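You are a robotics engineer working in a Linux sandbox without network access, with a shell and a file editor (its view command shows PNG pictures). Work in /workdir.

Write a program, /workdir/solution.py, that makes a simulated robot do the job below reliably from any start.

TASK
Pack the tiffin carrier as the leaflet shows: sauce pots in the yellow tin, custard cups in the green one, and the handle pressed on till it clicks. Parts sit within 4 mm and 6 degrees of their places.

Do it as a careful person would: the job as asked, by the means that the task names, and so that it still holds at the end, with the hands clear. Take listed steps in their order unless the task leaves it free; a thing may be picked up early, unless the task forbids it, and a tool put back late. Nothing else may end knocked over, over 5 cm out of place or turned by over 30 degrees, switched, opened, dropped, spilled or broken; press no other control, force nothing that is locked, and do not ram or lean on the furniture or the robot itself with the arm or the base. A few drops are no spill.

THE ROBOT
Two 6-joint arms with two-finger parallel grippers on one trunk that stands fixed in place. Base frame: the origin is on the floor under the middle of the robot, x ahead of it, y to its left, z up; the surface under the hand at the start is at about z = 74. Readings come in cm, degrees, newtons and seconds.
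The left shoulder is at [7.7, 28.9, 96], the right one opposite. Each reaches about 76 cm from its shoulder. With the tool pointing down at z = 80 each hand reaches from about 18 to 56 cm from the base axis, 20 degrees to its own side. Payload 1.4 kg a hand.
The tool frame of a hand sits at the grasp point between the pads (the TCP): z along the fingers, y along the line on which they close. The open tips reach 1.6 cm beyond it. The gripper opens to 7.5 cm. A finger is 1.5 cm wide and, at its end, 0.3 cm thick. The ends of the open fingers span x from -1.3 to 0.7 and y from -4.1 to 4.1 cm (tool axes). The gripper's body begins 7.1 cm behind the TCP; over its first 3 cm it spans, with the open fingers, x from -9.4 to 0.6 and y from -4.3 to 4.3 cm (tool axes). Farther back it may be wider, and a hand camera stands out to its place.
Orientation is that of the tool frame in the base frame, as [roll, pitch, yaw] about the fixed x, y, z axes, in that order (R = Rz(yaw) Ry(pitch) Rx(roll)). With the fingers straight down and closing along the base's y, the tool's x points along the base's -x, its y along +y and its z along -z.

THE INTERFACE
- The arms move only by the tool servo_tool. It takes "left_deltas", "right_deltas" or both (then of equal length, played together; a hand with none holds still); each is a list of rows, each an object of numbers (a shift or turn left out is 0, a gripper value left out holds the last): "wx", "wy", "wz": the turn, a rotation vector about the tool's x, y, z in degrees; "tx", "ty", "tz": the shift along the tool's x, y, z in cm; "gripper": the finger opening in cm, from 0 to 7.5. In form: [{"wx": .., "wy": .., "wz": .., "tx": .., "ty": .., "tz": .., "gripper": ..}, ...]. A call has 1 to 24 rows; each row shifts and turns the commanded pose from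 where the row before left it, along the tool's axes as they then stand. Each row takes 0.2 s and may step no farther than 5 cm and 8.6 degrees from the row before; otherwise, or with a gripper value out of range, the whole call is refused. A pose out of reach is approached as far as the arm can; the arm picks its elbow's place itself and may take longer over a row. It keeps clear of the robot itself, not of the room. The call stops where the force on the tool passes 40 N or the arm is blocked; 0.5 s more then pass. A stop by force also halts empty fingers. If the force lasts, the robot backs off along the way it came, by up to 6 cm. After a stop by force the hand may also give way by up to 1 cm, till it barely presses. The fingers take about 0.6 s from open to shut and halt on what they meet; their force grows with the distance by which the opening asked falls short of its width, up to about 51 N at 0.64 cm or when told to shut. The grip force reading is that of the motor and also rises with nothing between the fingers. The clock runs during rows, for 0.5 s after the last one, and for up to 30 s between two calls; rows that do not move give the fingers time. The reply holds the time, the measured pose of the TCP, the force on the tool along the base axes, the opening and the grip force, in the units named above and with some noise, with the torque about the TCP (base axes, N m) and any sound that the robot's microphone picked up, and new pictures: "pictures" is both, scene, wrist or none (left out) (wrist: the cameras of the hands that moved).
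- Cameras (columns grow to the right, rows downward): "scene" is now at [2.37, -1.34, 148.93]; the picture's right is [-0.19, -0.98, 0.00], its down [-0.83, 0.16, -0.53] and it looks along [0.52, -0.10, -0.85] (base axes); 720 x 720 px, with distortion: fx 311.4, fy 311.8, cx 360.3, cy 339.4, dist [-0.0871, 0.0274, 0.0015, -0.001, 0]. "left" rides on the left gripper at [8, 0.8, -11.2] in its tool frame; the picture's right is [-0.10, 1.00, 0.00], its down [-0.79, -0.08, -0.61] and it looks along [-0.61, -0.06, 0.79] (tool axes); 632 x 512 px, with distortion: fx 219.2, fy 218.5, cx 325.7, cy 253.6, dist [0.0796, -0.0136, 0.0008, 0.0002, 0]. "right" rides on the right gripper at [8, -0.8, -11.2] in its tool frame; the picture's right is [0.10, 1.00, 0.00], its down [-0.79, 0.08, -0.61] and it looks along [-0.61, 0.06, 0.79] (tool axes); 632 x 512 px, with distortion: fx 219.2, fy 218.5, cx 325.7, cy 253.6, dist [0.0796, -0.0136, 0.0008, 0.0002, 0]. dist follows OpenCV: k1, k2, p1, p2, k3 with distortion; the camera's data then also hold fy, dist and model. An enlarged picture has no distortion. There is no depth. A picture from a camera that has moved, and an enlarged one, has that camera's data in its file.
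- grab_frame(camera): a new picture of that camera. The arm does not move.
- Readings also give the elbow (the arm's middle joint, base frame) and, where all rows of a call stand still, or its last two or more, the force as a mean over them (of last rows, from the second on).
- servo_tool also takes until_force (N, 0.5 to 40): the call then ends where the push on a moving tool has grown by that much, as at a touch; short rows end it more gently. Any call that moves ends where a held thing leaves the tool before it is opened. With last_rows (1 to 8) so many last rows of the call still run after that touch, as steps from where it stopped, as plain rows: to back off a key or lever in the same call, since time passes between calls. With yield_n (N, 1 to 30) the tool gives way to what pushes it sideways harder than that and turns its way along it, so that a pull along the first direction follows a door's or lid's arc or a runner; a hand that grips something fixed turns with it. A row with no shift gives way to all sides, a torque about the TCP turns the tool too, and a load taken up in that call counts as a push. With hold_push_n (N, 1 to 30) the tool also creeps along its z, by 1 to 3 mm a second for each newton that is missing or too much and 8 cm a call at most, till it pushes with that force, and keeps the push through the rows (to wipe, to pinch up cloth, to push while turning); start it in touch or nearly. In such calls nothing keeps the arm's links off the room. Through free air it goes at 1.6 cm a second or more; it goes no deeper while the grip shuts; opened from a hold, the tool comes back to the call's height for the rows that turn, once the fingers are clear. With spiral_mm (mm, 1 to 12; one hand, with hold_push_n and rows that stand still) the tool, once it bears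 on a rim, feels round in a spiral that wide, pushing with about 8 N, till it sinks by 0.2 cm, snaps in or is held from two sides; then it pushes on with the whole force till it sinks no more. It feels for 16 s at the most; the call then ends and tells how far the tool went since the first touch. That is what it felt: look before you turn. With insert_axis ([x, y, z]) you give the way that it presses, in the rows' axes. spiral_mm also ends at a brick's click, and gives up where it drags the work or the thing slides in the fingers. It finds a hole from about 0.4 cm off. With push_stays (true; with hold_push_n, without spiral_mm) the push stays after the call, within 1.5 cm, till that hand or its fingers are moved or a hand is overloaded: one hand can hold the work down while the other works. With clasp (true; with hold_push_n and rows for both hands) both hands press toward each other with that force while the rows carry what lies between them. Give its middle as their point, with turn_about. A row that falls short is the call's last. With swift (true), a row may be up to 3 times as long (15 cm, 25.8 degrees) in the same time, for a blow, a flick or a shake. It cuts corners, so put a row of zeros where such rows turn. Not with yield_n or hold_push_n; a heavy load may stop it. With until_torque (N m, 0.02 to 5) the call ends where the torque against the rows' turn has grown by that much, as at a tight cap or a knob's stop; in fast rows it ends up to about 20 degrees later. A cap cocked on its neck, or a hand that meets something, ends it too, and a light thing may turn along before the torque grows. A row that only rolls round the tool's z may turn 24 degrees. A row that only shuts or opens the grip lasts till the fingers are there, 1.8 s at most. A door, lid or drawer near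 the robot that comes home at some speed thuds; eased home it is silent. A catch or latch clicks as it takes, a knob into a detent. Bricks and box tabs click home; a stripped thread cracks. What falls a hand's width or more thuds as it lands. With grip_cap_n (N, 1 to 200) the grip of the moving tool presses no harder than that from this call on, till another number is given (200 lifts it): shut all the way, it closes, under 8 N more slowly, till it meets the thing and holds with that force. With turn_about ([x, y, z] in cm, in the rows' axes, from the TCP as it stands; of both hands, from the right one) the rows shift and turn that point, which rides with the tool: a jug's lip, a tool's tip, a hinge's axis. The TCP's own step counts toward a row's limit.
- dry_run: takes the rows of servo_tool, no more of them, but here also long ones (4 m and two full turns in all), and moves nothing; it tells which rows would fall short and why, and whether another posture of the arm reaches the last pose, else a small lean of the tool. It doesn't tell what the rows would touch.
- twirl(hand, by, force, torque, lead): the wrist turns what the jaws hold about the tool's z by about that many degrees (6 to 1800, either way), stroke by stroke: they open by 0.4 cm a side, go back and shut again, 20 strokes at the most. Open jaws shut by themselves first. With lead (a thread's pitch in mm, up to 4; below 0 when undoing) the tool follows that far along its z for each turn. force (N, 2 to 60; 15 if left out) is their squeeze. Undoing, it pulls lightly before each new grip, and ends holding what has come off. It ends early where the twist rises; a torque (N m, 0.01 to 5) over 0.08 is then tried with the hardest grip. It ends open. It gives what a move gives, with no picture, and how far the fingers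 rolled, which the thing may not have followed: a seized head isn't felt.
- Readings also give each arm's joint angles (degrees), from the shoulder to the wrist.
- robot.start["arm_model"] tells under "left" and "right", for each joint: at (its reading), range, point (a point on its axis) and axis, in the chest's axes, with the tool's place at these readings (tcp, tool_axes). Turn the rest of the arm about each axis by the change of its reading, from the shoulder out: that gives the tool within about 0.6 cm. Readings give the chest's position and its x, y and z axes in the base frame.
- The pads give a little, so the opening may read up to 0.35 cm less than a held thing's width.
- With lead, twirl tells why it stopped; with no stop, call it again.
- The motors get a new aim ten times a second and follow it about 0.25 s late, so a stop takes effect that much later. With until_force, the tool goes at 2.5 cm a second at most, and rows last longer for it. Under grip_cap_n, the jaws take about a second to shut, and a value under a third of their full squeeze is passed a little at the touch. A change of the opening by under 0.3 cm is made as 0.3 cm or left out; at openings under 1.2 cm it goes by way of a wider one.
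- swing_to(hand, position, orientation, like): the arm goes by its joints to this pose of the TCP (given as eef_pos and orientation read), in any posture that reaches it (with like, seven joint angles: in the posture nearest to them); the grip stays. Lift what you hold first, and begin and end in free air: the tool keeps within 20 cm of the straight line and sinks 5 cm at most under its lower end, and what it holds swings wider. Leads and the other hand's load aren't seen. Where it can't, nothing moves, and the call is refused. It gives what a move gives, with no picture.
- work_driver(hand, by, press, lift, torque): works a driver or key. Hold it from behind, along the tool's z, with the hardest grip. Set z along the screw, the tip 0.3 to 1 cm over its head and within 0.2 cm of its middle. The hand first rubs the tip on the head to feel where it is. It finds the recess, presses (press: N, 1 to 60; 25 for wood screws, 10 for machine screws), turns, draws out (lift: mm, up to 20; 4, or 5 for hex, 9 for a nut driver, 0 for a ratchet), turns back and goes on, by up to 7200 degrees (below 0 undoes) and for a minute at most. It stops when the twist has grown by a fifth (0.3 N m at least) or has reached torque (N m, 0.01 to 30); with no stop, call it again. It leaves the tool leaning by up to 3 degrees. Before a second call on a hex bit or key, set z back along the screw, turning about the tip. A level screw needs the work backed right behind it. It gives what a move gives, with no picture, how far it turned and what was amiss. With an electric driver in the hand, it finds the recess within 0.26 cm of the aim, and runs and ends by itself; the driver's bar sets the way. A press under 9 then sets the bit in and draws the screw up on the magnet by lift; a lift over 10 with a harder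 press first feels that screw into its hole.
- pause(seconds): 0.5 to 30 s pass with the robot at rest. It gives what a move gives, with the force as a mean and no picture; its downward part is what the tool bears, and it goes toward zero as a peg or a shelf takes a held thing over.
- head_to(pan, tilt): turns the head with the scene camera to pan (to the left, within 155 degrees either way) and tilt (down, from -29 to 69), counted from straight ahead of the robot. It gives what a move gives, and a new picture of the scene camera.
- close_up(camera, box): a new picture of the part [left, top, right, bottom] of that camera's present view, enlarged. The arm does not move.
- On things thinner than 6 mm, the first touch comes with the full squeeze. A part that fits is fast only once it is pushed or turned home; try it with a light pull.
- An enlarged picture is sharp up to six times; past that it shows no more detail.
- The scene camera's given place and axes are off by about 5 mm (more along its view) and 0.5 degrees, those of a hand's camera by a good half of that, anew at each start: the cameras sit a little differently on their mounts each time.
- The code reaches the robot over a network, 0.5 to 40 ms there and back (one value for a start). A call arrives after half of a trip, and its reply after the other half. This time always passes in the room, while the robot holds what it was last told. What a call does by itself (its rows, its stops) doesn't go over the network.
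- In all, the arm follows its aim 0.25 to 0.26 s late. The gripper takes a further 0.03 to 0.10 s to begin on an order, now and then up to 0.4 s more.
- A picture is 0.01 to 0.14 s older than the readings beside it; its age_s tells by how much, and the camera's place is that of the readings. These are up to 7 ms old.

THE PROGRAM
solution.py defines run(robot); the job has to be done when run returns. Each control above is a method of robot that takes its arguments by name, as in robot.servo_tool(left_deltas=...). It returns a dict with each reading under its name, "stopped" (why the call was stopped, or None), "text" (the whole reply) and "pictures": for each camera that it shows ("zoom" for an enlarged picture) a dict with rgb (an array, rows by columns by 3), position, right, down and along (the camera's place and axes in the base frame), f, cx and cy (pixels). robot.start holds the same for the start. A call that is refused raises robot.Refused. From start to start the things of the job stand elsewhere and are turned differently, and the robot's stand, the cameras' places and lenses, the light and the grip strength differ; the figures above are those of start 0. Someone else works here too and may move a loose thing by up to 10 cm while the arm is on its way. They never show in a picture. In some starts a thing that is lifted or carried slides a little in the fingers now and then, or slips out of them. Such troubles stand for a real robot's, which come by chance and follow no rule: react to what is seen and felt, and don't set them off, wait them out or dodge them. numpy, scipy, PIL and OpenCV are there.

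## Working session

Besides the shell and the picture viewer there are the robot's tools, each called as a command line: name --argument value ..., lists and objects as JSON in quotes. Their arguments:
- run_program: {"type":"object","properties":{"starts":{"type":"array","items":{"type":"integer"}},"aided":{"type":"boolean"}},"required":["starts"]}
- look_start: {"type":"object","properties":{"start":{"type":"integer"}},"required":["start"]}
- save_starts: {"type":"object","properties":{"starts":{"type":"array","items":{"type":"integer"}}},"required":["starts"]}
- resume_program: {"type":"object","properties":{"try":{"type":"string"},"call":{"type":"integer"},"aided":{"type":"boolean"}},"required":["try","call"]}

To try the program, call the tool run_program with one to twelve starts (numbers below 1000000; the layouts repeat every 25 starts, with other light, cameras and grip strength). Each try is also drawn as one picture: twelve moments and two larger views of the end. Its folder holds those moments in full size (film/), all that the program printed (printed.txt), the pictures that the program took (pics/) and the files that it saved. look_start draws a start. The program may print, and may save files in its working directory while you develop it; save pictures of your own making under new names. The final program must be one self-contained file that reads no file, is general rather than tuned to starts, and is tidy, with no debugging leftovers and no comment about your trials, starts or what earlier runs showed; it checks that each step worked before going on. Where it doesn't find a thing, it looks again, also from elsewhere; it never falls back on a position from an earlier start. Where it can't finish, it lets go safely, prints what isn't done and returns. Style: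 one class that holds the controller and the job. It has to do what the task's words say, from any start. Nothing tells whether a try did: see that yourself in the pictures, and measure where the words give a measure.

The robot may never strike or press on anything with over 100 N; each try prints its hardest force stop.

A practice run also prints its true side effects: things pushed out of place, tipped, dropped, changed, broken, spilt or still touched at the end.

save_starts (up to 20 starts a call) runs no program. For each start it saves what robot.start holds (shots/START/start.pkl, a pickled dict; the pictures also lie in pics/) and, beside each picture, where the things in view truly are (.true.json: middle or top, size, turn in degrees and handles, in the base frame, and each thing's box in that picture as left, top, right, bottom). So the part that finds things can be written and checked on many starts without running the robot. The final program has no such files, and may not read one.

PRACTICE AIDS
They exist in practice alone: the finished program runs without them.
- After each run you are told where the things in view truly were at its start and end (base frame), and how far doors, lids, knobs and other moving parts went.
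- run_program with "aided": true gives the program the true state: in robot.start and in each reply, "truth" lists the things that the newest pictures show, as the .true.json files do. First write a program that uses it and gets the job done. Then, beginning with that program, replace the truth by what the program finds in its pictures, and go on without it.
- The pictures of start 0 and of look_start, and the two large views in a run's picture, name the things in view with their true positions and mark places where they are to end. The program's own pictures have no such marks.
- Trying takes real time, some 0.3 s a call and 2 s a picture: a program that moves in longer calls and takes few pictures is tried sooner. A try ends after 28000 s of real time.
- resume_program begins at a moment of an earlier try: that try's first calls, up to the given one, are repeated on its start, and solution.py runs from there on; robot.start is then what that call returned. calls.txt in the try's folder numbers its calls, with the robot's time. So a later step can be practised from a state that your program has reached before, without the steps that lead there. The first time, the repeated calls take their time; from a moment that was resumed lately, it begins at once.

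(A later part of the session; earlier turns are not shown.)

```bash
cd /workdir; cat src/7_job.py
```

```text
    # ------------------------------------------------------------ handling the parts

    def look_poses(self, hand, point, heights):
        """Clear tool poses from which a hand's camera sees a point of the table."""
        way, cloud = point - shoulder(hand), self.cloud()
        heading = math.degrees(math.atan2(way[1], way[0]))
        for tilt, height in itertools.product((5, 20, 35), heights):
            tool = shift(point) @ pinch(0, 0, 0, heading, tilt) @ shift(-height * Z)
            body = self.body(hand, self.arms[hand]["opening"])
            room = min(self.clearance(hand, body, tool, cloud), *self.room_gaps(body, tool))
            if self.strain(hand, tool) < 1.2 and room >= 3:
                yield tool

    def meet(self, hand):
        """Before a hand's first grasp, learns its errors from a look at a large part, from a safe height."""
        if self.arms[hand]["seen at"] is not None:
            return
        self.calibrate_camera(hand)
        large = [(norm(place[:3, 3] - shoulder(hand)) + 15 * (name not in TINS), name)
                 for name, place in self.standing() if name in (*TINS, "frame", "lid")]
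        for _, name in sorted(large):
            tool = next(self.look_poses(hand, self.places[name][:3, 3], (15, 20, 26)), None)
            if tool is not None:
                self.travel(hand, tool, 3.0)
                if self.sight(hand, name, 4.0):
                    return
        raise RuntimeError(f"the {hand} hand's camera finds none of the parts")

    def search(self, name):
        """Looks with the hands' cameras for a thing that the scene camera does not see, first behind the frame."""
        spots = [np.array([x, y, self.table]) for x in (56, 34) for y in (-22, 2, -46, 26)]
        if "frame" in self.places:
            spots.insert(0, self.places["frame"][:3, 3] + 11 * X)
        for spot in spots:
            hand = "left" if spot[1] > 0 else "right"
            tool = next(self.look_poses(hand, spot, (26, 21, 16)), None)
            if tool is None:
                continue
            self.park("right" if hand == "left" else "left")
            self.meet(hand)
            self.travel(hand, tool, 3.0)
            self.detect(self.view(hand, spot + hoops(14, [0]), 1.0))
            if name in self.places:
                self.park(hand)
                return
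        raise RuntimeError(f"the {name} is nowhere to be seen")

    def reach_for(self, hand, name, tool, way):
        """Puts the open fingers around a part, guided by the hand's camera."""
        back = way["back"]
        clear = self.depth(name, way["place"], tool, back)
        self.set_opening(hand, way["opening"])
        self.travel(hand, shift(back * (clear + 2.5)) @ tool)
        inside = self.at_frame(name, way["place"]) or self.exposure(hand, tool, name, way["place"]) < 0.5
        for distance, radius in ((clear + 0.5, 1.5), (0.4, 0.8)):
            if not (self.sight(hand, name, radius) or inside and self.sight(hand, "frame", radius)):
                if not inside:
                    del self.places[name]
                raise RuntimeError(f"the {name} is not where it was")
            if radius > 1:
                self.settle(hand, shift(back * distance) @ tool, 0.25)
            else:
                self.go_straight(hand, shift(back * distance) @ tool, 0.6)
        self.sight(hand, name, 0.8)
        self.settle(hand, tool, 0.2)
        if norm(change(self.tool(hand), tool)[:3]) > 0.7:
            raise RuntimeError(f"the fingers do not come to rest around the {name}")

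    def take(self, hand, name, grasp, way):
        """Grips a part, lifts it free and measures how it lies in the fingers."""
        place = way["place"]
        self.reach_for(hand, name, place @ grasp["tool"], way)
        self.sounds = ""
        hold = inv(self.tool(hand)) @ place
        self.held = {"hand": hand, "name": name, "grasp": grasp, "hold": hold, "measured": False}
        del self.places[name]
        self.servo(hand, [{"gripper": 0}, {}, {}], grip_cap_n=grasp["force"])
        self.arms[hand]["opening"] = self.reply[hand + "_opening"]
        self.go_straight(hand, shift(Z * self.rise(name, place)) @ self.tool(hand), 0.5)
        self.check_hold()

    def frame_view(self):
        points = apply(self.places["frame"], self.model("frame")["cloud"])
        if self.held:
            points = np.vstack([points, apply(self.held_pose(), self.model(self.held["name"])["cloud"])])
        return self.view("scene", points, 1.5)

    def refit_frame(self, view):
        """Measures the frame anew; while a hand hides part of it, the old measure stands unless it fits worse."""
        old = self.quality(view, "frame", self.places["frame"]) if self.held else 0.0
        place, quality = self.resting_fit(view, "frame", self.places["frame"], 8)
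        if quality > max(0.5, old + 0.08):
            self.places["frame"] = place
        return max(quality, old) > 0.5

    def locate(self):
        """Measures the held part against the frame with two cameras; returns whether the hand's one saw the frame."""
        hand, scene = self.held["hand"], self.frame_view()
        found = self.refit_frame(scene)
        self.check_hold()
        sighted = self.sight(hand, "frame", 0.8) or found and self.sight(hand, "frame", 2.0)
        if not (sighted or found):
            raise RuntimeError("the frame is not where it was")
        self.sight_held(scene)
        return sighted

    def misses(self, slot):
        """The ways from both ends of the held part to where they are at a pose against the frame."""
        ends = np.outer((-0.8, 0.8), self.model(self.held["name"])["size"] * X) + Z * self.mouth()
        return apply(self.places["frame"] @ slot, ends) - apply(self.held_pose(), ends)

    def align(self, slot, tolerance):
        """Brings the held part to a pose against the frame."""
        hand, name = self.held["hand"], self.held["name"]
        for attempt in range(9):
            sure = self.locate() or name not in SEATS
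            tool = self.places["frame"] @ slot @ inv(self.held["hold"])
            if gap(self.body(hand, self.arms[hand]["opening"]), tool, self.cloud()) < -0.2:
                raise RuntimeError(f"the {name} has slid too far in the fingers")
            if sure and norm(self.misses(slot) * [1, 1, 0.5], axis=1).max() < tolerance * (1 + attempt / 5):
                return
            self.settle(hand, tool, 0.7 * tolerance)
        raise RuntimeError(f"the {name} does not come into line with its place")

    def sink(self, goal):
        """Lowers the held part to a pose, and on by as much as friction has held the arm back."""
        hand = self.held["hand"]
        self.go_straight(hand, goal @ inv(self.held["hold"]), 0.4)
        short = (self.held_pose() - goal)[2, 3]
        if short > 0.25:
            self.go_straight(hand, shift(-short * Z) @ self.tool(hand), 0.4)

    def wiggle(self, goal):
        """Lowers the held part to a pose; while it is caught, wiggles it with a growing push, then eases off."""
        hand, hold = self.held["hand"], self.held["hold"]
        lead, way = self.arms[hand]["aim"] - self.read_joints(hand), self.arms[hand]["way"]
        self.go_straight(hand, goal @ inv(hold), 0.4)
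        for stroke in range(12):
            short = (self.held_pose() - goal)[2, 3]
            if short < 0.45:
                break
            step = np.r_[apply(turn(Z, 137 * stroke), 0.15 * X) + (short - 0.3) * Z, 1.5 * (-1) ** stroke * Z]
            self.go_straight(hand, changed(goal, step) @ inv(hold), 0.15)
        if stroke:
            self.aim(hand, np.linspace(self.arms[hand]["aim"], self.read_joints(hand) + lead, 4)[1:])
            self.arms[hand]["way"] = way

    def thread(self, slot):
        """Starts a held tin or the handle on the rods' tips; where it stays caught, lifts it and aims anew."""
        hand, name = self.held["hand"], self.held["name"]
        height = ROD_TOP + 0.4 - self.mouth() - slot[2, 3]
        started = shift(Z * max(height - 2, 0.1)) @ slot
        for _ in range(3):
            self.align(shift(Z * height) @ slot, 0.12)
            self.wiggle(self.places["frame"] @ started)
            self.locate()
            misses = self.misses(started)
            if norm(misses[:, :2], axis=1).max() < 0.55 and misses[:, 2].min() > -0.75:
                return
            self.go_straight(hand, shift(Z * (2.5 + misses[:, 2].max())) @ self.tool(hand), 0.5)
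        raise RuntimeError(f"the {name} does not go onto the rods")

    def let_go(self, way):
        """Opens the fingers and draws them back."""
        hand, name, place = self.held["hand"], self.held["name"], self.held_pose()
        self.places[name], self.held = place, None
        self.set_opening(hand, way["opening"])
        tool = self.tool(hand)
        self.go_straight(hand, shift(way["back"] * (self.depth(name, place, tool, way["back"]) + 2)) @ tool, 0.6)

    def leave(self, goals):
        """Sets the held part down at one of the goals, lets go and draws back."""
        hand, name = self.held["hand"], self.held["name"]
        grasp = dict(self.held["grasp"], tool=inv(self.held["hold"]))
        way = self.options(hand, name, goals, {0: grasp}).get(0)
        if way is None:
            raise RuntimeError(f"the {name} lies too askew in the fingers to be put in its place")
        goal = way["place"]
        rise = self.rise(name, goal)
        self.travel(hand, shift(Z * rise) @ goal @ grasp["tool"], 1.2 if name == "frame" else 2.5)
        if self.at_frame(name, goal):
            slot = inv(self.places["frame"]) @ goal
            self.align(shift(Z * rise) @ slot, 0.35)
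            if name in (*TINS, "handle"):
                self.thread(slot)
            else:
                self.align(shift(Z * (0.9 if name == "lid" else 0.15)) @ slot, 0.12)
            if name in (*TINS, "lid"):
                self.sink(self.places["frame"] @ slot)
            elif name == "handle":  # rid of the weight, a narrowly opened hand would spring up and lift it off again
                self.push(hand, self.arms[hand]["aim"], np.zeros(3), -HANDLE_WEIGHT * Z)
                way["opening"] += 1
            self.daring = 0.0
        else:
            with contextlib.suppress(RuntimeError):
                self.check_hold()
            self.settle(hand, shift(Z * 0.8) @ goal @ inv(self.held["hold"]), 0.25)
            self.sink(goal)
        self.let_go(way)

    def carry(self, name, goals):
        """Moves a part to one of the goals or, on its way there, to a free spot."""
        hand, grasp, way, goals = self.plan(name, goals)
        self.meet(hand)
        self.take(hand, name, grasp, way)
        self.leave(goals)

    def put_aside(self):
        """Sets the held part down on the nearest free spot of the table."""
        hand, name, here = self.held["hand"], self.held["name"], self.held_pose()
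        if self.at_frame(name, here):
            self.go_straight(hand, shift(Z * self.rise(name, here)) @ self.tool(hand), 0.6)
        try:
            self.check_hold()
        except RuntimeError:
            if self.reply[hand + "_opening"] < 0.4 * self.held["grasp"]["width"]:
                self.held = None
                return
        spots = self.free_spots(name, lambda spot: norm(spot - here[:3, 3]) / 8)
        goals = [place for _, spot in spots[:24:4] for place in self.stances(name, spot, tipped(here))]
        if name == "handle" and abs(self.held["hold"][2, 2]) > 0.7:
            goals = [shift(spot) @ turn(Z, angle) for _, spot in spots[:24:4] for angle in range(0, 180, 30)]
        self.leave(goals)

    def set_down(self):
        """The last resort for a held part: lowers it until it touches what is under it, and lets go."""
        hand, grasp = self.held["hand"], self.held["grasp"]
        height = apply(self.held_pose(), self.model(self.held["name"])["cloud"])[:, 2].min() - self.table
        with contextlib.suppress(RuntimeError):
            self.go_straight(hand, shift(-height * Z) @ self.tool(hand), 0.5, until_force=12)
        if self.held:
            self.let_go({"opening": grasp["width"] + 2 * grasp["play"], "back": Z})

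    def press(self):
        """Grips the resting handle from above and presses it down, harder and harder, until it clicks."""
        self.unbook("handle")
        hand, grasp, way = self.pressing_grasp()
        self.meet(hand)
        self.reach_for(hand, "handle", way["place"] @ grasp["tool"], way)
        self.servo(hand, [{"gripper": 0}, {}, {}], grip_cap_n=grasp["force"])
        start, rest = self.tool(hand), self.arms[hand]["aim"]
        grip = apply(inv(start) @ way["place"], Z * GRIP_Z)
        try:
            for force in np.arange(4, 31, 3):
                drift = change(start, self.tool(hand))[:2]
                if self.clicked() or norm(drift) > 1.0:
                    break
                self.push(hand, rest, grip, np.r_[-4 * drift, -force])
        finally:
            self.aim(hand, np.linspace(self.arms[hand]["aim"], rest, 7)[1:])
            self.set_opening(hand, way["opening"] + 1)
            self.go_straight(hand, shift(4 * way["back"]) @ self.tool(hand), 0.6)
        if not self.clicked():
            raise RuntimeError("the handle did not click")

    def clicked(self):
        return "snap" in self.sounds or "click" in self.sounds

    def clear_hands(self):
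        for way_down in (self.put_aside, self.put_aside, self.set_down):
            if self.held:
                self.attempt(way_down)
        for hand in SIDE:
            self.park(hand)

    # ------------------------------------------------------------ the job

    def survey(self):
        """Brings the places of all things up to date; one that shows nowhere else is taken to be hidden."""
        for name, place in self.standing():
            if self.at_frame(name, place):
                self.book(name, inv(self.places["frame"]) @ place)
        view, hidden_places = self.table_view(), {}
        for name, place in self.standing():
            if KIND[name] in HOLDER and lean(place) > 8:
                del self.places[name]
                continue
            found, quality = (self.lying_fit("scene", place) if name == "handle"
                              else self.resting_fit(view, name, place, 4))
            if quality > 0.55:
                self.places[name] = found
                continue
            del self.places[name]
            if name != "frame" or quality > 0.3:
                hidden_places[name] = place
        self.detect(view)
        self.places = {**hidden_places, **self.places}

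    def find_in_frame(self, view, name):
        """Looks for a part in and around the places where it belongs, and books it as it lies; returns its slot."""
        frame, slots = self.places["frame"], self.slots(name)
        searches = [(slots, [0.5, 0.5, 0.04, 3, 3, 5], 1.0, 0.53), (slots, [1.5] * 3 + [12] * 3, 2.5, 0.6)]
        if name == "handle":
            toppled = [slots[0] @ shift(Z) @ turn(Z, angle) @ turn(X, roll) @ shift(-2.9 * Z)
                       for angle in range(-30, 31, 12) for roll in (-125, -95, 95, 125)]
            searches.append((toppled, [1.5, 1.5, 0.7, 10, 10, 8], 4.0, 0.6))
        for guesses, spread, radius, enough in searches:
            place, quality, _ = max((self.match(view, name, frame @ guess, spread, radius) for guess in guesses),
                                    key=lambda found: found[1])
            if quality > enough and self.at_frame(name, place):
                self.book(name, inv(frame) @ place)
                return min(slots, key=lambda slot: norm((self.packed[name] - slot)[:3, 3]))
        return None

    def verify(self, view, name):
        """Measures how a part sits in the frame; one that sits badly no longer counts as packed."""
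        self.unbook(name)
        self.refit_frame(view)
        slot = self.find_in_frame(view, name)
        if slot is None:
            del self.places[name]
            raise RuntimeError(f"the {name} is not in the carrier")
        found, tries = self.packed[name], [attempt[0] for attempt in self.attempts]
        offset = change(slot, found, self.model(name)["centre"])[:3]
        strict = name != "handle" and tries[-1:] == [name] and tries.count(name) <= 3
        most_offset = 0.27 if strict and name not in SEATS else 0.35
        most_lean = 1.2 if strict and name in SEATS else 3.5
        if norm(offset) < most_offset and lean(found) < most_lean or name == "handle" and self.clicked():
            if name in TINS:
                self.book(name, shift(np.clip(offset, -LUG_PLAY, LUG_PLAY) * [1, 1, 0]) @ slot)
            else:
                self.book(name, shift(slot[:3, 3] + offset * [1, 1, 0]) @ turn(Z, yaw(found)))
        else:
            self.unbook(name)

    def inspect(self):
        """Checks the uppermost parts in the frame, and whether a lost part has fallen into it."""
        view = self.frame_view()
        for name in self.undone()[:1]:
            if name in self.missing() and any(attempt[0] == name for attempt in self.attempts):
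                self.find_in_frame(view, name)
        top = STEPS[max([-1] + [STEPS.index(name) for name in self.packed])]
        for name in [name for name in self.packed if name == top or KIND[name] == KIND[top] in HOLDER]:
            self.verify(view, name)
        self.refit_frame(view)

    def prepare(self):
        """Takes both arms out of the way and levels the scene camera, which voids what was measured before."""
        self.reply = self.robot.head_to(pan=-12, tilt=58)
        self.lenses["scene"] = self.reply["pictures"]["scene"]
        for hand in SIDE:
            tool = self.tool(hand)
            up = self.lift(hand, tool, max(0.0, self.table + 27 - tool[2, 3])) or [self.read_joints(hand)]
            self.follow(hand, up + self.sweep(hand, up[-1], PARKED))
        self.survey()
        self.level()
        self.places, self.backdrop = {}, np.zeros((0, 3))

    def undone(self):
        steps = [name for name in STEPS if name not in self.packed]
        return steps or ([] if self.clicked() else ["the handle's click"])

    def advance(self):
        """Looks at how things stand and does the next thing that is to be done."""
        self.clear_hands()
        self.survey()
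        if "frame" not in self.places:
            self.search("frame")
        self.inspect()
        if "handle" in self.packed:
            if not self.clicked():
                self.press()
            return
        name = self.undone()[0]
        if name not in self.places:
            self.search(name)
        goals = [] if self.packed or self.at_frame(name, self.places[name]) else self.frame_goals()
        if goals:
            self.carry("frame", goals[:1])
        elif KIND[name] in HOLDER and tipped(self.places[name]):
            self.carry(name, self.righting_goals(name))
        else:
            self.carry(name, [self.places["frame"] @ slot for slot in self.slots(name)])

    def attempt(self, step):
        """Whether a step went through."""
        try:
            step()
            return True
        except (RuntimeError, ValueError, LookupError, self.robot.Refused) as trouble:
            self.report(trouble)
            return False

    def run(self):
        troubles = []
        for _ in range(70 if self.attempt(self.prepare) or self.attempt(self.prepare) else 0):
            if not self.undone() or troubles.count(self.undone()[0]) > 10:
                break
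            if not self.attempt(self.advance):
                troubles += self.undone()[:1]
        self.attempt(self.clear_hands)
        print("Not done: " + ", ".join(self.undone()) if self.undone() else "The tiffin carrier is packed.")

    def report(self, trouble):
        print(f"Trying anew: {trouble}")


def run(robot):
    TiffinPacker(robot).run()
```

```bash
cd /workdir; cat src/4_motion.py; cat /tmp/fl.py /tmp/fs.py
```

```text
def body_of(pieces):
    """A hand, with what it holds, as convex pieces for measuring gaps and for hiding things."""
    solids = [solid(piece) for piece in pieces]
    corners = np.vstack(pieces)
    centre = (corners.min(0) + corners.max(0)) / 2
    return {"solids": solids, "bowls": (), "planes": np.vstack(solids), "corners": corners, "centre": centre,
            "firsts": np.cumsum([0] + [len(planes) for planes in solids[:-1]]),
            "size": norm(corners - centre, axis=1).max(), "low": corners.min(0) - 3, "high": corners.max(0) + 3}


def gap(body, tool, cloud):
    """The gap between a body at a tool pose and a cloud of points, up to 3."""
    points = (cloud - tool[:3, 3]) @ tool[:3, :3]
    points = points[((points > body["low"]) & (points < body["high"])).all(1)]
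    if not len(points):
        return 3.0
    heights = body["planes"][:, :3] @ points.T + body["planes"][:, 3:]
    return min(3.0, np.maximum.reduceat(heights, body["firsts"]).min())


class TiffinPacker:
    """The arms' controller and the job. A step that goes wrong raises RuntimeError and is then tried anew."""

    def __init__(self, robot):
        self.robot = robot
        self.reply = robot.start
        self.lenses = dict(robot.start["pictures"])
        self.shapes = {"frame": frame_shape(), "rice tin": tin_shape(False), "tin": tin_shape(True),
                       "pot": pot_shape(), "cup": cup_shape(), "lid": lid_shape(), "handle": handle_shape(),
                       "board": board_shape(), "covered tin": tin_shape(False, True),
                       "link": body_of([drum(4.3, -3, FOREARM + 3)])}
        self.bodies = {}
        self.arms = {}
        for hand in SIDE:
            read = self.read_joints(hand)
            self.arms[hand] = {
                "aim": read, "way": np.ones(6), "friction": np.ones(6), "opening": 7.5,
                "mount": inv(forward(hand, read)) @ picture_pose(self.lenses[hand]),
                "error": np.zeros(9), "covariance": np.diag([2.0] * 3 + [3.0] * 3 + [0.7] * 3) ** 2, "seen at": None}
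        self.levelling = np.eye(4)
        self.table = 74.0
        self.edges = {"near": 30.0, "right": -62.0, "left": 45.0}
        self.backdrop = np.zeros((0, 3))
        self.places = {}
        self.packed = {}
        self.held = None
        self.attempts = []
        self.daring = 0.0
        self.sounds = ""

    # ------------------------------------------------------------ moving the arms

    def read_joints(self, hand):
        rotation = Rotation.from_euler("xyz", self.reply[hand + "_orientation"], degrees=True).as_matrix()
        q = backward(hand, pose(rotation, self.reply[hand + "_eef_pos"]))
        return np.delete(self.reply[hand + "_joint angles"], 2) if q is None else q

    def tool(self, hand, q=None):
        """Where the tool truly is at these joint readings, or at the present ones."""
        error = self.arms[hand]["error"]
        return shift(error[6:]) @ forward(hand, (self.read_joints(hand) if q is None else q) + error[:6])

    def joints(self, hand, tool):
        """The joint readings that put the tool truly at a pose; None where the arm cannot."""
        error = self.arms[hand]["error"]
        q = backward(hand, shift(-error[6:]) @ tool)
        if q is None:
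            return None
        q -= error[:6]
        return q if ((q > JOINT_MIN) & (q < JOINT_MAX)).all() else None

    def jacobian(self, hand, point, q=None):
        """How a point of the tool shifts, and how the tool turns, for a degree of each joint."""
        q = self.read_joints(hand) if q is None else q
        return np.column_stack([change(self.tool(hand, q), self.tool(hand, q + step), point) for step in np.eye(6)])

    def servo(self, hand, rows, **options):
        self.reply = self.robot.servo_tool(**{hand + "_deltas": rows}, **options)
        self.sounds += self.reply.get("heard", "")
        trouble = self.reply["stopped"] or self.reply.get(hand + " hand out of reach, approached as far as the arm can")
        if trouble:
            self.arms[hand]["aim"] = self.read_joints(hand)
            if "left the tool" in trouble:
                self.held = None
            raise RuntimeError(f"the {hand} arm was stopped: {trouble}")

    def aim(self, hand, aims, **options):
        """Sends the arm's aim through these joint angles, in rows of an allowed length."""
        arm, todo, rows = self.arms[hand], [*aims, aims[-1]], []
        last = arm["aim"]
        while todo:
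            step = change(np.eye(4), inv(forward(hand, last)) @ forward(hand, todo[0]))
            if norm(step[:3]) > 4.5 or norm(step[3:]) > 8:
                todo.insert(0, (last + todo[0]) / 2)
                continue
            rows.append(dict(zip(("tx", "ty", "tz", "wx", "wy", "wz"), step.tolist())))
            last = todo.pop(0)
            if len(rows) == 24 or not todo:
                self.servo(hand, rows, **options)
                arm["aim"], rows = last, []

    def follow(self, hand, path, **options):
        """Takes the joint readings along a path, leading each joint by what its friction holds back."""
        arm, aims = self.arms[hand], []
        reached = self.read_joints(hand)
        lead = np.clip(arm["aim"] - reached, -8, 8)
        for target in path:
            turning = (target - reached) * arm["way"] < -0.06
            arm["way"] = np.where(turning, -arm["way"], arm["way"])
            lead = lead + turning * arm["way"] * arm["friction"] * dead_band(target)
            reached = np.where((target - reached) * arm["way"] > 0, target, reached)
            aims.append(np.clip(reached + lead, JOINT_MIN - [5, 5, 10, 0, 5, 0], JOINT_MAX))
        self.aim(hand, aims, **options)

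    def line(self, hand, start, end, step=1.0):
        """The joint path along a straight line between two tool poses; None where it leaves the arm's reach."""
        whole = change(start, end)
        count = max(1, math.ceil(max(norm(whole[:3]), norm(whole[3:]) / 3) / step))
        path = [self.joints(hand, changed(start, whole * k / count)) for k in range(1, count + 1)]
        return None if any(q is None for q in path) else path

    def go_straight(self, hand, end, step=1.0, **options):
        path = self.line(hand, self.tool(hand), end, step)
        if path is None:
            raise RuntimeError(f"the {hand} arm cannot reach its aim")
        self.follow(hand, path, **options)

    def push(self, hand, rest, point, force):
        """Sets the aim so far beyond the rest aim that the soft joints press a point of the tool with a force."""
        lead = np.degrees(self.jacobian(hand, point)[:3].T @ force) / STIFFNESS
        self.aim(hand, np.linspace(self.arms[hand]["aim"], rest + lead, 4)[1:])

    def nudge(self, hand, rest, jacobian):
        """Makes a small correction with those joints whose sticking spoils it least, and learns their friction."""
        arm, before = self.arms[hand], self.read_joints(hand)
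        steps = [np.linalg.pinv(jacobian * used) @ rest for used in itertools.product((0, 1), repeat=6)]

        def spoilt(step):
            slip = STICK_SLIP * (abs(step) > 1e-6) * np.where(step * arm["way"] < 0, 1.6, 1) + 0.1 * abs(step)
            return norm(rest - jacobian @ step) ** 2 + norm(jacobian * slip) ** 2

        step, way = min(steps[1:], key=spoilt), arm["way"]
        self.follow(hand, [before + step])
        short = (before + step - self.read_joints(hand)) * arm["way"] * (way != arm["way"])
        arm["friction"] = np.clip(arm["friction"] + 0.6 * short / dead_band(before), 0.4, 1.6)

    def mouth(self):
        """The height, on the held part, at which it first meets its place."""
        return LUG_BOTTOM if self.held["name"] in TINS else 0.0

    def settle(self, hand, end, tolerance):
        """Corrects the tool's pose until it, or the part it holds, is within the tolerance."""
        point = apply(self.held["hold"], Z * self.mouth()) if self.held else np.zeros(3)
        weights = np.array([1, 1, 0.7, 0.05, 0.05, 0.1])
        tolerance *= 1 + max(STRETCHED - self.read_joints(hand)[2], 0) / 12
        for _ in range(6):
            rest = weights * change(self.tool(hand), end, point)
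            if norm(rest) < tolerance:
                break
            if norm(rest) > 1:
                self.go_straight(hand, end, 1.5)
            else:
                self.nudge(hand, rest, weights[:, None] * self.jacobian(hand, point))

    def set_opening(self, hand, opening):
        self.arms[hand]["opening"] = opening
        if abs(self.reply[hand + "_opening"] - opening) > 0.15:
            self.servo(hand, [{"gripper": opening}] * 2, grip_cap_n=200)

    # ------------------------------------------------------------ finding a clear way

    def model(self, name):
        return self.shapes[KIND[name]]

    def book(self, name, place):
        """Makes a part one with the frame, at a pose against it; None takes it out again."""
        self.packed = {key: value for key, value in {**self.packed, name: place}.items() if value is not None}
        self.places.pop(name, None)
        top = max([0] + [SEATS[key] for key in self.packed if key in SEATS])
        parts = [(self.model(key), value) if value[2, 3] > top - 0.5 or key == "lid"
                 else (self.shapes["covered tin"], value)
                 for key, value in self.packed.items() if key in SEATS or value[2, 3] > top]
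        self.shapes["frame"] = assembly([(frame_shape(), np.eye(4))] + parts)

    def unbook(self, name):
        """Makes a packed part a thing of its own again."""
        place = self.places["frame"] @ self.packed[name]
        self.book(name, None)
        self.places[name] = place

    def standing(self, *but):
        """Name and pose of every known thing that is not in a hand; what is packed counts as part of the frame."""
        return [(name, place) for name, place in self.places.items() if name not in but]

    def cloud(self, *but):
        return np.vstack([self.backdrop] + [apply(place, self.model(name)["cloud"])
                                            for name, place in self.standing(*but)])

    def body(self, hand, opening):
        key = hand, round(opening, 1)
        if key not in self.bodies:
            self.bodies[key] = body_of(hand_pieces(*key))
        return self.bodies[key]

    @staticmethod
    def clearance(hand, body, tool, cloud):
        return min(gap(body, tool, cloud), motor_gap(hand, tool, cloud))

    def room_gaps(self, body, tool):
        """A body's gaps to the table and to the wall beside the table."""
        low = apply(tool, body["corners"]).min(0)
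        return low[2] - self.table, low[1] - (self.edges["right"] - 3)

    def own_gap(self, hand, q):
        """A hand's gap, at these joint readings, to the plate that carries the arms and to its own arm's column."""
        corners = self.body(hand, 4.0)["corners"]
        x, y, z = apply(forward(hand, q), corners[corners[:, 2] > -14]).T
        column = np.hypot(x - shoulder(hand)[0], y - shoulder(hand)[1]) - COLUMN_RADIUS
        return min(np.maximum(x - PLATE_FRONT, z - PLATE_TOP).min(), column.min())

    def sweep(self, hand, a, b):
        """A path between two sets of joint readings that keeps a held part upright; None if there is none."""
        start, end = self.tool(hand, a), self.tool(hand, b)
        count = math.ceil(max(norm(start[:3, 3] - end[:3, 3]) / 2, abs(b - a).max() / 5, 1))
        path = []
        for share in (1 - np.cos(np.arange(1, count + 1) * np.pi / count)) / 2:
            q = a + share * (b - a)
            if self.held and self.held["name"] != "handle":
                tool = self.tool(hand, q)
                up = unit((1 - share) * start[2, :3] + share * end[2, :3])
                q = self.joints(hand, changed(tool, np.r_[0, 0, 0, np.degrees(np.cross(tool[:3, :3] @ up, Z))]))
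                if q is None:
                    return None
            path.append(q)
        return path

    def lift(self, hand, tool, height):
        """The joint path up from a tool pose, drawn in where the reach demands it; None if there is none."""
        inward = unit((shoulder(hand) - tool[:3, 3]) * [1, 1, 0])
        for back in (0, 3, 6, 10, 15):
            top = shift(height * Z + back * inward) @ tool
            if self.joints(hand, shift(-inward) @ top) is not None:
                return self.line(hand, tool, top, 1.5)
        return None

    def route(self, hand, end, margin, detours):
        """The path to joint readings that best keeps the margin: up, across and down; None if there is none."""
        start, cloud = self.read_joints(hand), self.cloud()
        pieces = hand_pieces(hand, self.arms[hand]["opening"])
        if self.held:
            pieces += [apply(self.held["hold"], piece) for piece in self.model(self.held["name"])["pieces"]]
        body = body_of(pieces)

        def room(q):
            tool = self.tool(hand, q)
            return min(self.clearance(hand, body, tool, cloud), *self.room_gaps(body, tool))

        tightest = min(room(start), room(end), 1.0) - 0.5

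        def price(path):
            total = 0.0 if path else math.inf
            for q in path or ():
                clear = room(q)
                if clear < tightest:
                    return math.inf
                total += 10 * max(margin - clear, 0) ** 3 + 10 * max(2 - self.own_gap(hand, q), 0) ** 3
                total += (max(q[2] - 140, 0) / 5) ** 2
            return total

        def ways_out(q):
            for height in (0, 4, 8, 13, 19):
                up = self.lift(hand, self.tool(hand, q), height) if height else [q]
                cost = height + price(up)
                if cost == math.inf:
                    continue
                yield cost, up
                top = self.tool(hand, up[-1])
                for aside in detours:
                    onward = self.line(hand, top, shift(aside) @ top, 1.5)
                    if onward:
                        yield cost + norm(aside) + price(onward), up + onward

        least, best = math.inf, None
        pairs = sorted(itertools.product(ways_out(start), ways_out(end)), key=lambda pair: pair[0][0] + pair[1][0])
        for (up_cost, up), (down_cost, down) in pairs[:300]:
            if up_cost + down_cost >= least:
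                break
            across = self.sweep(hand, up[-1], down[-1])
            cost = up_cost + down_cost + price(across)
            if cost < least:
                least, best = cost, up + across + down[-2::-1] + [end]
        return best

    def travel(self, hand, tool, margin=2.5):
        end = self.joints(hand, tool)
        for detours in () if end is None else ((), hoops(12, (0, 7), count=6)):
            path = self.route(hand, end, margin, detours)
            if path:
                self.follow(hand, path)
                return
        raise RuntimeError(f"the {hand} arm has no clear way")

    def park(self, hand):
        """Takes an empty hand out of the scene camera's sight; there an aim that has come adrift shows and is reset."""
        if abs(self.read_joints(hand) - PARKED).max() > 5:
            self.travel(hand, self.tool(hand, PARKED))
        if abs(self.arms[hand]["aim"] - self.read_joints(hand)).max() > 2.5:
            self.arms[hand]["aim"] = self.read_joints(hand)

import sys;sys.path.insert(0,'/workdir/dev')
from dbg import *
import glob
d=sys.argv[1];p,_=state(d+'/'+sys.argv[2]);name=sys.argv[3]
view=t.view_of(t.stitch([loadpic(d+'/pics/%s_zoom.png'%z) for z in sys.argv[4:]]),'scene',p.camera_pose('scene'))
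p.places.pop(name,None)
top=p.top_view(view)
free=cv2.dilate(p.unexplained(view,top).astype(np.uint8),np.ones((15,15),np.uint8))
sc=t.circle_score(top['image'],5.53/t.CELL)*free
model=p.model(name);items=[]
for cell in t.peaks(sc,5.53/t.CELL,7):
    g=t.shift(p.on_plane(view,top['grid'][cell],4.9)-t.Z*4.9)
    A=[t.agreement(view,model,g@t.turn(t.Z,a)) for a in range(0,180,4)];a=4*int(np.argmax(A))
    g=g@t.turn(t.Z,a);pl,q=p.resting_fit(view,name,g,1)
    print(g[:3,3],'score %.1f'%sc[cell],'angle',a,'agree %.2f'%max(A),'q %.2f'%q,pl[:3,3],p.looks_like(view,top,name,pl),'q8 %.2f'%p.resting_fit(view,name,g,8)[1])
    items.append((model,pl,[],(255,0,255)))
cv2.imwrite('/tmp/m.png',overlay(view,items[:3])[...,::-1])
import sys;sys.path.insert(0,'/workdir/dev')
from dbg import *
import glob
d='runs/041_start87';p,_=state(sorted(glob.glob(d+'/s0*.pkz'))[0])
print(p.levelling.round(4),p.table,p.places['first pot'][:3,3])
lev,tab=p.levelling,p.table
for z in ('007','008'):
  for L,T in ((np.eye(4),74.),(lev,tab)):
    p.levelling,p.table=L,T
    near=t.view_of(loadpic(d+'/pics/%s_zoom.png'%z),'scene',p.camera_pose('scene'))
    ray=near['camera'][:3,:3]@np.array([(359.5-near['cx'])/near['f'],(359.5-near['cy'])/near['f'],1])
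    spot=p.on_plane(near,near['camera'][:3,3]+ray,1.5)-1.5*t.Z
    for n in('first pot','second pot'): p.places.pop(n,None)
    g=t.resting(p.model('first pot'),spot,0,0)
    o=p.match(near,'first pot',g,[1,1,.05,1,1,10],1.0,8)
    print(z,T,spot,o[1],o[0][:3,3])
```

```bash
cd /workdir; cat src/6_planning.py; cat dev/spy.py
```

```text
    # ------------------------------------------------------------ choosing grasps and places

    def slots(self, name):
        """The poses, against the frame, where a part belongs; pots and cups go half way with their tin's play."""
        if name == "lid":
            return [shift([*self.packed["green tin"][:2, 3], SEATS[name]])]
        if name in SEATS:
            return [shift(Z * SEATS[name])]
        middle = self.packed[HOLDER[KIND[name]]][:3, 3] * [0.5, 0.5, 1]
        slots = [shift(middle + [s * SLOT_X, 0, TIN_FLOOR]) for s in (-1, 1)]
        others = [*self.packed.values(), *(inv(self.places["frame"]) @ place for _, place in self.standing(name))]
        return [slot for slot in slots if all(norm((slot - other)[:3, 3]) > 1.5 for other in others)]

    def stances(self, name, spot, tilt):
        """The poses in which a part may be left on a spot of the table, tipped by so much; the handle lies flat."""
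        if name == "handle":
            lying = shift(0.9 * Z) @ turn(X, 88) @ shift(-2.9 * Z)
            return [shift(spot) @ turn(Z, angle) @ lying for angle in range(0, 360, 45)]
        if KIND[name] in HOLDER and tilt:
            return [resting(self.model(name), spot, angle, tilt) for angle in range(0, 360, 30 if tilt < 150 else 360)]
        step = 30 if len(self.model(name)["turns"]) == 2 else 180
        return [shift(spot) @ turn(Z, angle) for angle in range(0, 180, step)]

    def at_frame(self, name, place):
        """Whether a part at this pose is on, in or over the frame."""
        return name != "frame" and "frame" in self.places and norm(
            apply(place, self.model(name)["centre"])[:2] - self.places["frame"][:2, 3]) < 5.0

    def rise(self, name, place):
        """How far a part has to go straight up from a place before it is free."""
        if not self.at_frame(name, place):
            return 1.5 if name == "frame" else 3.0
        top = ROD_TOP
        if KIND[name] in HOLDER:
            top = max([0] + [self.packed[tin][2, 3] + TIN_RIM for tin in TINS if tin in self.packed])
        return max(1.5, self.table + top + 1.2 - (apply(place, self.model(name)["cloud"])[:, 2].min()))

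    def depth(self, name, place, tool, back):
        """How far a tool has to draw back along a direction before its fingertips are clear of a part."""
        return max(0, (apply(place, self.model(name)["cloud"]) @ back).max() - apply(tool, 1.6 * Z) @ back)

    def strain(self, hand, tool):
        """A cost that grows as a pose takes the arm near its limits."""
        q = self.joints(hand, tool)
        if q is None:
            return math.inf
        slack, room = np.minimum(q - JOINT_MIN, JOINT_MAX - q), self.own_gap(hand, q)
        if slack.min() < 2.5 or room < 0.8:
            return math.inf
        twist = ((q[4] - 90) / 60) ** 2 + (q[5] / 170) ** 2
        limits = 2 * (np.maximum(1 - slack / [10, 10, 35, 12, 25, 16], 0) ** 2).sum()
        return limits + twist + (max(STRETCHED - q[2], 0) / 8) ** 2 + max(2.5 - room, 0) ** 2

    def access(self, hand, name, place, grasp, cloud):
        """How to get at a part at a place with a grasp: cost, the fingers' opening and the direction to draw back."""
        tool, rise = place @ grasp["tool"], self.rise(name, place)
        best, least_gap = {"cost": math.inf}, (-0.1 if self.held or self.at_frame(name, place) else 0.25) - self.daring
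        level_jaws = abs(tool[2, 1]) < 0.35
        if tool[2, 2] > 0.1 or KIND[name] in HOLDER and (tool[2, 2] > -0.3 or not level_jaws):
            return best
        strain = max(self.strain(hand, shift(Z * z) @ tool) for z in (-0.5, 0, rise))
        if strain == math.inf:
            return best
        strain += 8 * max(0.6 - self.exposure(hand, tool, name, place), 0)
        if self.held:
            strain += abs(self.joints(hand, tool) - self.read_joints(hand))[4:].sum() / 150
        own = apply(place, self.model(name)["cloud"])
        for play, penalty in ((grasp["play"], 0), (grasp["play"] / 2, 5 if self.held else 0.8)):
            body = self.body(hand, grasp["width"] + 2 * play)
            floor, wall = self.room_gaps(body, tool)
            if floor < least_gap - 0.1 or wall < 1 or penalty + strain > best["cost"]:
                break
            lifted = min(self.clearance(hand, body, shift(Z * z) @ tool, cloud)
                         for z in np.linspace(0, rise, 2 + int(rise / 2.5)))
            for back in [Z] * int(level_jaws) + [-tool[:3, 2]] if lifted > least_gap else ():
                way = [shift(back * d) @ tool for d in np.linspace(0, self.depth(name, place, tool, back) + 2.5, 5)]
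                tight = min(lifted, *(self.clearance(hand, body, step, cloud) for step in way[1:]))
                if tight > least_gap and min(gap(body, step, own) for step in way[:-1]) > 0.05:
                    cost = (max(strain, self.strain(hand, way[-1])) + 2 * max(1.8 - tight, 0) ** 2
                            + 8 * max(0.5 - tight, 0) + 4 * max(0.5 - floor, 0) + penalty + grasp["cost"] / 2)
                    if cost < best["cost"]:
                        best = {"cost": cost, "place": place, "opening": grasp["width"] + 2 * play, "back": back}
        return best

    def options(self, hand, name, places, grasp_list):
        """For each grasp that works at one of the places, by its index, the best access."""
        found, cloud = {}, self.cloud(name)
        for index, grasp in grasp_list.items():
            best = min((self.access(hand, name, place @ turn(Z, angle), grasp, cloud)
                        for place in places for angle in self.model(name)["turns"]), key=lambda entry: entry["cost"])
            if best["cost"] < math.inf:
                found[index] = best
        return found

    def free_spots(self, name, preference):
        """Points of the table where a part has room, with their costs, the cheapest first."""
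        others = self.cloud(name)
        others = others[others[:, 2] < self.table + 8, :2]
        radius = norm(self.model(name)["cloud"][:, :2], axis=1).max()
        tall, spots = self.places.get("frame", np.eye(4))[:2, 3], []
        for x, y in itertools.product(np.arange(self.edges["near"] + radius + 4, 56, 2), np.arange(-46, 30, 2.0)):
            room = norm(others - [x, y], axis=1).min() - radius
            if room > 0.5:
                crowding = max(5 - room, 0) ** 2 / 6 + max(18 - norm(tall - [x, y]), 0) ** 2 / 16
                spots.append((preference(np.array([x, y, self.table])) + crowding, x, y))
        return [(cost, np.array([x, y, self.table])) for cost, x, y in sorted(spots)]

    def plan(self, name, goals):
        """The cheapest way to bring a part to one of the goals: hand, grasp, how it is taken, and where it is left.

        Where no one grasp serves both ends well, the part is first left on a free spot of the table.
        """
        tilt = tipped(self.places[name]) if KIND[name] in HOLDER else 0
        grasp_list = dict(enumerate((righting_grasps if tilt or tipped(goals[0]) else grasps)(KIND[name])))
        taking = {hand: self.options(hand, name, [self.places[name]], grasp_list) for hand in SIDE}
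        leaving = {hand: self.options(hand, name, goals, grasp_list) for hand in SIDE}

        def cheapest(first, second):
            return min(((first[hand][index]["cost"] + second[hand][index]["cost"]
                         + self.attempts.count((name, hand, index)), hand, index) for hand in SIDE
                        for index in first[hand] if index in second[hand]), default=(math.inf, None, None))

        least, hand, index = cheapest(taking, leaving)
        best = hand, index, goals
        ends = sum(min((way["cost"] for hand in SIDE for way in found[hand].values()), default=math.inf)
                   for found in (taking, leaving))
        if least > ends + REGRASP_COST + 1:
            spots = self.free_spots(name, lambda spot: sum(max(norm((spot - shoulder(hand))[:2]) - 42, 0) ** 2 / 80
                                                           for hand in SIDE if taking[hand] or hand == "right"))
            stops = [(cost, place) for cost, spot in spots[:40:4] for place in self.stances(name, spot, tilt)]
            for spot_cost, place in stops:
                if ends + spot_cost + REGRASP_COST + 0.5 > least:
                    break
                there = {hand: self.options(hand, name, [place], {index: grasp_list[index] for index in grasp_list
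                                                                  if index in taking[hand] or index in leaving[hand]})
                         for hand in SIDE}
                cost, hand, index = cheapest(taking, there)
                cost += cheapest(there, leaving)[0] + spot_cost + REGRASP_COST
                if cost < least:
                    least, best = cost, (hand, index, [place])
        if least == math.inf:
            self.daring = min(self.daring + 0.2, 0.4)
            raise RuntimeError(f"no grasp brings the {name} to its place")
        hand, index, goals = best
        self.attempts.append((name, hand, index))
        return hand, grasp_list[index], taking[hand][index], goals

    def righting_goals(self, name):
        """Poses on free spots in which a tipped pot or cup is one step nearer to upright."""
        here = self.places[name]
        spots = self.free_spots(name, lambda spot: norm(spot - here[:3, 3]) / 12 + min(
            abs(norm((spot - shoulder(hand))[:2]) - 38) for hand in SIDE) / 4)
        tilt = max(lean(here) - RIGHTING_STEP, 0)
        return [place for _, spot in spots[:20:4] for place in self.stances(name, spot, tilt)]

    def pressing_grasp(self):
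        """The hand, grasp and access with which a push down on the resting handle bends the wrist least."""
        place, cloud, found = self.places["handle"], self.cloud("handle"), []
        for hand, roll, tilt, angle in itertools.product(SIDE, range(-15, 16, 5), (0, 8, 15), (0, 180)):
            grasp = handle_grasp(roll, tilt)
            way = self.access(hand, "handle", place @ turn(Z, angle), grasp, cloud)
            if way["cost"] < math.inf:
                levers = self.jacobian(hand, np.zeros(3), self.joints(hand, way["place"] @ grasp["tool"]))[2, 3:]
                found.append((way["cost"] + 20 * norm(levers) + self.attempts.count(("press", hand)), hand, grasp, way))
        if not found:
            raise RuntimeError("no hand reaches the handle from above")
        _, hand, grasp, way = min(found, key=lambda entry: entry[0])
        self.attempts.append(("press", hand))
        return hand, grasp, way

    def awkwardness(self, frame):
        """How badly a pose of the frame suits the right arm, which wants it at mid reach with the rods abreast."""
        x, y = (frame[:3, 3] - shoulder("right"))[:2]
        azimuth = math.degrees(math.atan2(y, x))
        askew = (yaw(frame) - azimuth) % 180 - 90
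        return ((math.hypot(x, y) - 43) / 3.5) ** 2 + (askew / 16) ** 2 + ((azimuth - 28) / 30) ** 2

    def frame_goals(self):
        """Better poses for the frame, the best first; none if it stands well enough."""
        here, others = self.places["frame"], self.cloud("frame")
        body = body_of([drum(5.5, 0, 6)] + [drum(1.1, 0, 6, s * ROD_X) for s in (-1, 1)])
        found = []
        for azimuth, reach, askew in itertools.product(range(-10, 60, 2), np.arange(39, 48, 1.0), (-12, -6, 0, 6, 12)):
            spot = shoulder("right") + apply(turn(Z, azimuth), reach * X)
            place = shift([*spot[:2], self.table]) @ turn(Z, azimuth + 90 + askew)
            room = gap(body, place, others)
            if room > 1.2 and spot[0] > self.edges["near"] + 8:
                found.append((self.awkwardness(place) + (3 - room) ** 2 + norm((place - here)[:2, 3]) / 12, place))
        found.sort(key=lambda entry: entry[0])
        return [place for cost, place in found[:60:6] if cost + 1.0 < self.awkwardness(here)]

"""Debug wrapper: logs what the packer does, compares with the truth, keeps overlays."""
from dbg import *
import traceback, os
class Rob:
    def __init__(s,robot): s.robot=robot;s.start=robot.start;s.Refused=robot.Refused;s.truth=robot.start.get('truth',[]);s.n=0
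    def __getattr__(s,k):
        f=getattr(s.robot,k)
        def g(**kw):
            r=f(**kw);s.n+=1
            if r.get('truth'): s.truth=r['truth']
            for l in r['text'].split('\n'):
                if any(w in l.lower() for w in('sound','click','thud','hear','out of reach')): LOG('   TEXT',l[:200])
            return r
        return g
F=[None]
def LOG(*a):
    if F[0] is None: F[0]=open('log.txt','w')
    print(*a,file=F[0],flush=True)
def rel(name,truth):
    f=[x for x in truth if x['name']=='carrier frame']
    if not f: return ''
    F=np.linalg.inv(t.shift([*f[0]['centre'][:2],74])@t.turn(t.Z,f[0]['yaw']))
    return [(t.apply(F,np.array(x['centre'])).round(2).tolist(),x['tilt']) for x in truth if x['name']==TRUE.get(name,name) and np.linalg.norm(t.apply(F,np.array(x['centre']))[:2])<8]
class Spy(t.TiffinPacker):
    def __init__(s,robot):
        super().__init__(Rob(robot));s.k=0;s.keep=[]
    def L(s,*a): LOG('%3d %5.0fs'%(s.robot.n,s.reply['clock']),*a)
    def match(s,view,name,guess,spread,radius,tries=20):
        o=super().match(view,name,guess,spread,radius,tries)
        if getattr(s,'quiet',None) is not None: s.quiet.append((t.lean(o[0]),float(o[1])));return o
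        if tries<20 and view['image'].shape[1]>900: return o
        s.note(view,name,guess,o)
        if o[1]<.55:
            import gzip;lite=lambda m:{k:v for k,v in m.items() if k in('solids','bowls','centre','size')}
            pickle.dump((dict(image=cv2.imencode('.png',view['image'].round().astype(np.uint8))[1],**{k:view[k] for k in('camera','f','cx','cy')}),name,s.model(name),guess,spread,radius,[(lite(m),p) for m,p in s.blockers(name)],o),gzip.open('m%03d.pkz'%s.k,'wb',1))
        return o
    def note(s,view,name,guess,o):
        s.k+=1;cam='scene' if view['camera'][2,3]>140 else 'hand'
        s.L('  fit#%d %s %s q%.2f d'%(s.k,cam,name,o[1]),t.change(guess,o[0],s.model(name)['centre']).round(2),versus(s,name,o[0],s.robot.truth)[len(name):] if cam=='scene' else '')
        bl=s.blockers(name)
        cv2.imwrite('f%03d.jpg'%s.k,overlay(view,[(s.model(name),o[0],bl,(255,0,255))])[...,::-1])
        if name.split()[-1] in getattr(s,'KEEP',()): pickle.dump((dict(image=cv2.imencode('.png',view['image'].round().astype(np.uint8))[1],**{k:view[k] for k in('camera','f','cx','cy')}),name,guess,o,[(None,p) for m,p in bl],s.robot.truth),open('f%03d.pkl'%s.k,'wb'))
    def refit_frame(s,view):
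        b=s.places['frame'];o=super().refit_frame(view)
        if s.held and s.places['frame'] is not b: s.L('  FRAME MOVED',t.change(b,s.places['frame']).round(2))
        return o
    def wiggle(s,goal):
        n=s.robot.n;super().wiggle(goal);s.L('WIGGLE',s.held['name'],s.robot.n-n-1)
    def misses(s,slot):
        o=super().misses(slot);s.L('  MISS',o[0].round(2),o[1].round(2),'z %.1f'%slot[2,3]);return o
    def find_small(s,view,top,name):
        s.quiet=[];super().find_small(view,top,name);qs,s.quiet=s.quiet,None
        if name in s.places:
            w=s.places[name];s.k+=1;c=t.apply(w,s.model(name)['centre']);g=min([x for x in s.robot.truth if x['name']==TRUE[name]],key=lambda x:np.linalg.norm(c-x['centre']),default=None)
            s.L('SMALL#%d'%s.k,name,c.round(1),'lean %.0f'%t.lean(w),'best q by stance',[max([round(q,2) for l,q in qs if a<=l<b],default=0) for a,b in((0,40),(40,140),(140,181))],'true',g and (g['centre'],g['tilt']))
            u,v=t.pixels(view,t.apply(t.inv(view['camera']),c[None]))[0].astype(int);im=overlay(view,[(s.model(name),w,s.blockers(name),(255,0,255))],4)
            cv2.imwrite('f%03d.jpg'%s.k,im[max(4*v-180,0):4*v+180,max(4*u-180,0):4*u+180,::-1])
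    def report(s,e): s.L('TROUBLE',e);s.dump('trouble')
    def follow(s,hand,path,**o):
        a=s.arms[hand];b=(a['aim'].copy(),a['way'].copy(),s.read_joints(hand))
        try: super().follow(hand,path,**o)
        finally: s.keep.append((s.robot.n,hand,s.held and s.held['name'],len(path),b,np.array(path),(a['aim'].copy(),a['way'].copy(),s.read_joints(hand))))
    def learn(s,hand,*a):
        super().learn(hand,*a);s.L('     err',hand[0],s.arms[hand]['error'].round(1))
    def settle(s,hand,end,tol,*a):
        n=s.robot.n;b=t.change(s.tool(hand),end);super().settle(hand,end,tol,*a);s.L('  settle',s.robot.n-n,'from',b.round(2),'to',t.change(s.tool(hand),end).round(2),'fr',s.arms[hand]['friction'].round(1))
    def go_straight(s,hand,end,step=1.0,**o):
        super().go_straight(hand,end,step,**o)
        if step!=1.5: s.L('  straight rest',t.change(s.tool(hand),end).round(2),'open',s.reply[hand+'_opening'],'grip',s.reply[hand+'_finger_force'])
    def travel(s,hand,end,*a):
        t0=time.time();super().travel(hand,end,*a);s.L('  travel',hand,end[:3,3].round(1),'rest',t.change(s.tool(hand),end).round(1),'q',s.read_joints(hand).round(0))
    def dump(s,tag,*extra):
        d={k:v for k,v in s.__dict__.items() if k not in('robot','shapes','bodies','keep')};d['reply']={k:v for k,v in s.reply.items() if k!='pictures'}
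        d['lenses']={k:dict(v,rgb=np.zeros_like(v['rgb'][...,:1],dtype=bool)) for k,v in s.lenses.items()}
        import gzip;pickle.dump((d,extra),gzip.open('s%03d_%s.pkz'%(s.robot.n,tag.replace(' ','_')),'wb'))
    def plan(s,name,goals):
        s.dump(name,name,goals);t0=time.process_time();o=super().plan(name,goals);tool=o[2]['place']@o[1]['tool']
        s.L('PLAN',name,o[0],'grasp',o[1]['tool'][:3,3].round(1),'lean %.0f'%(180-t.lean(tool)),'direct' if o[3] is goals else 'relay',o[3][0][:3,3].round(1),'yaw %.0f'%t.yaw(o[3][0]),'cost %.1f %.1fs'%(o[2]['cost'],time.process_time()-t0));return o
    def survey(s):
        super().survey();s.L('SURVEY missing',s.missing(),'table %.2f'%s.table,'; '.join(versus(s,n,w,s.robot.truth) for n,w in s.standing() if n in('frame','handle')))
    def find_in_frame(s,view,name):
        o=super().find_in_frame(view,name);s.lean=None if o is None else t.lean(s.packed[name]);return o
    def verify(s,view,name):
        super().verify(view,name)
        s.L('PACKED' if name in s.packed else 'NOT PACKED',name,t.change(np.eye(4),s.packed[name] if name in s.packed else t.inv(s.places['frame'])@s.places.get(name,s.places['frame']))[:3].round(2),'lean %.1f'%s.lean,'true',rel(name,s.robot.truth))
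    def aim(s,hand,aims,**o):
        super().aim(hand,aims,**o)
        if getattr(s,'pressing',0): s.L('  push',s.tool(hand)[:3,3].round(2),'lead',(s.arms[hand]['aim']-s.read_joints(hand)).round(1),'F',s.reply[hand+'_contact_force'],s.reply[hand+'_wrist_torque'])
    def press(s):
        s.dump('press');s.L('PRESS');s.pressing=1
        try: super().press()
        finally: s.pressing=0
    def search(s,name): s.L('SEARCH',name);s.dump('search');super().search(name)
def run(robot,cls=Spy):
    p=cls(robot)
    try: p.run()
    except Exception: LOG(traceback.format_exc());print(traceback.format_exc()[-300:])
    pickle.dump(p.keep,open('moves.pkl','wb'));print('packed',len(p.packed))
```

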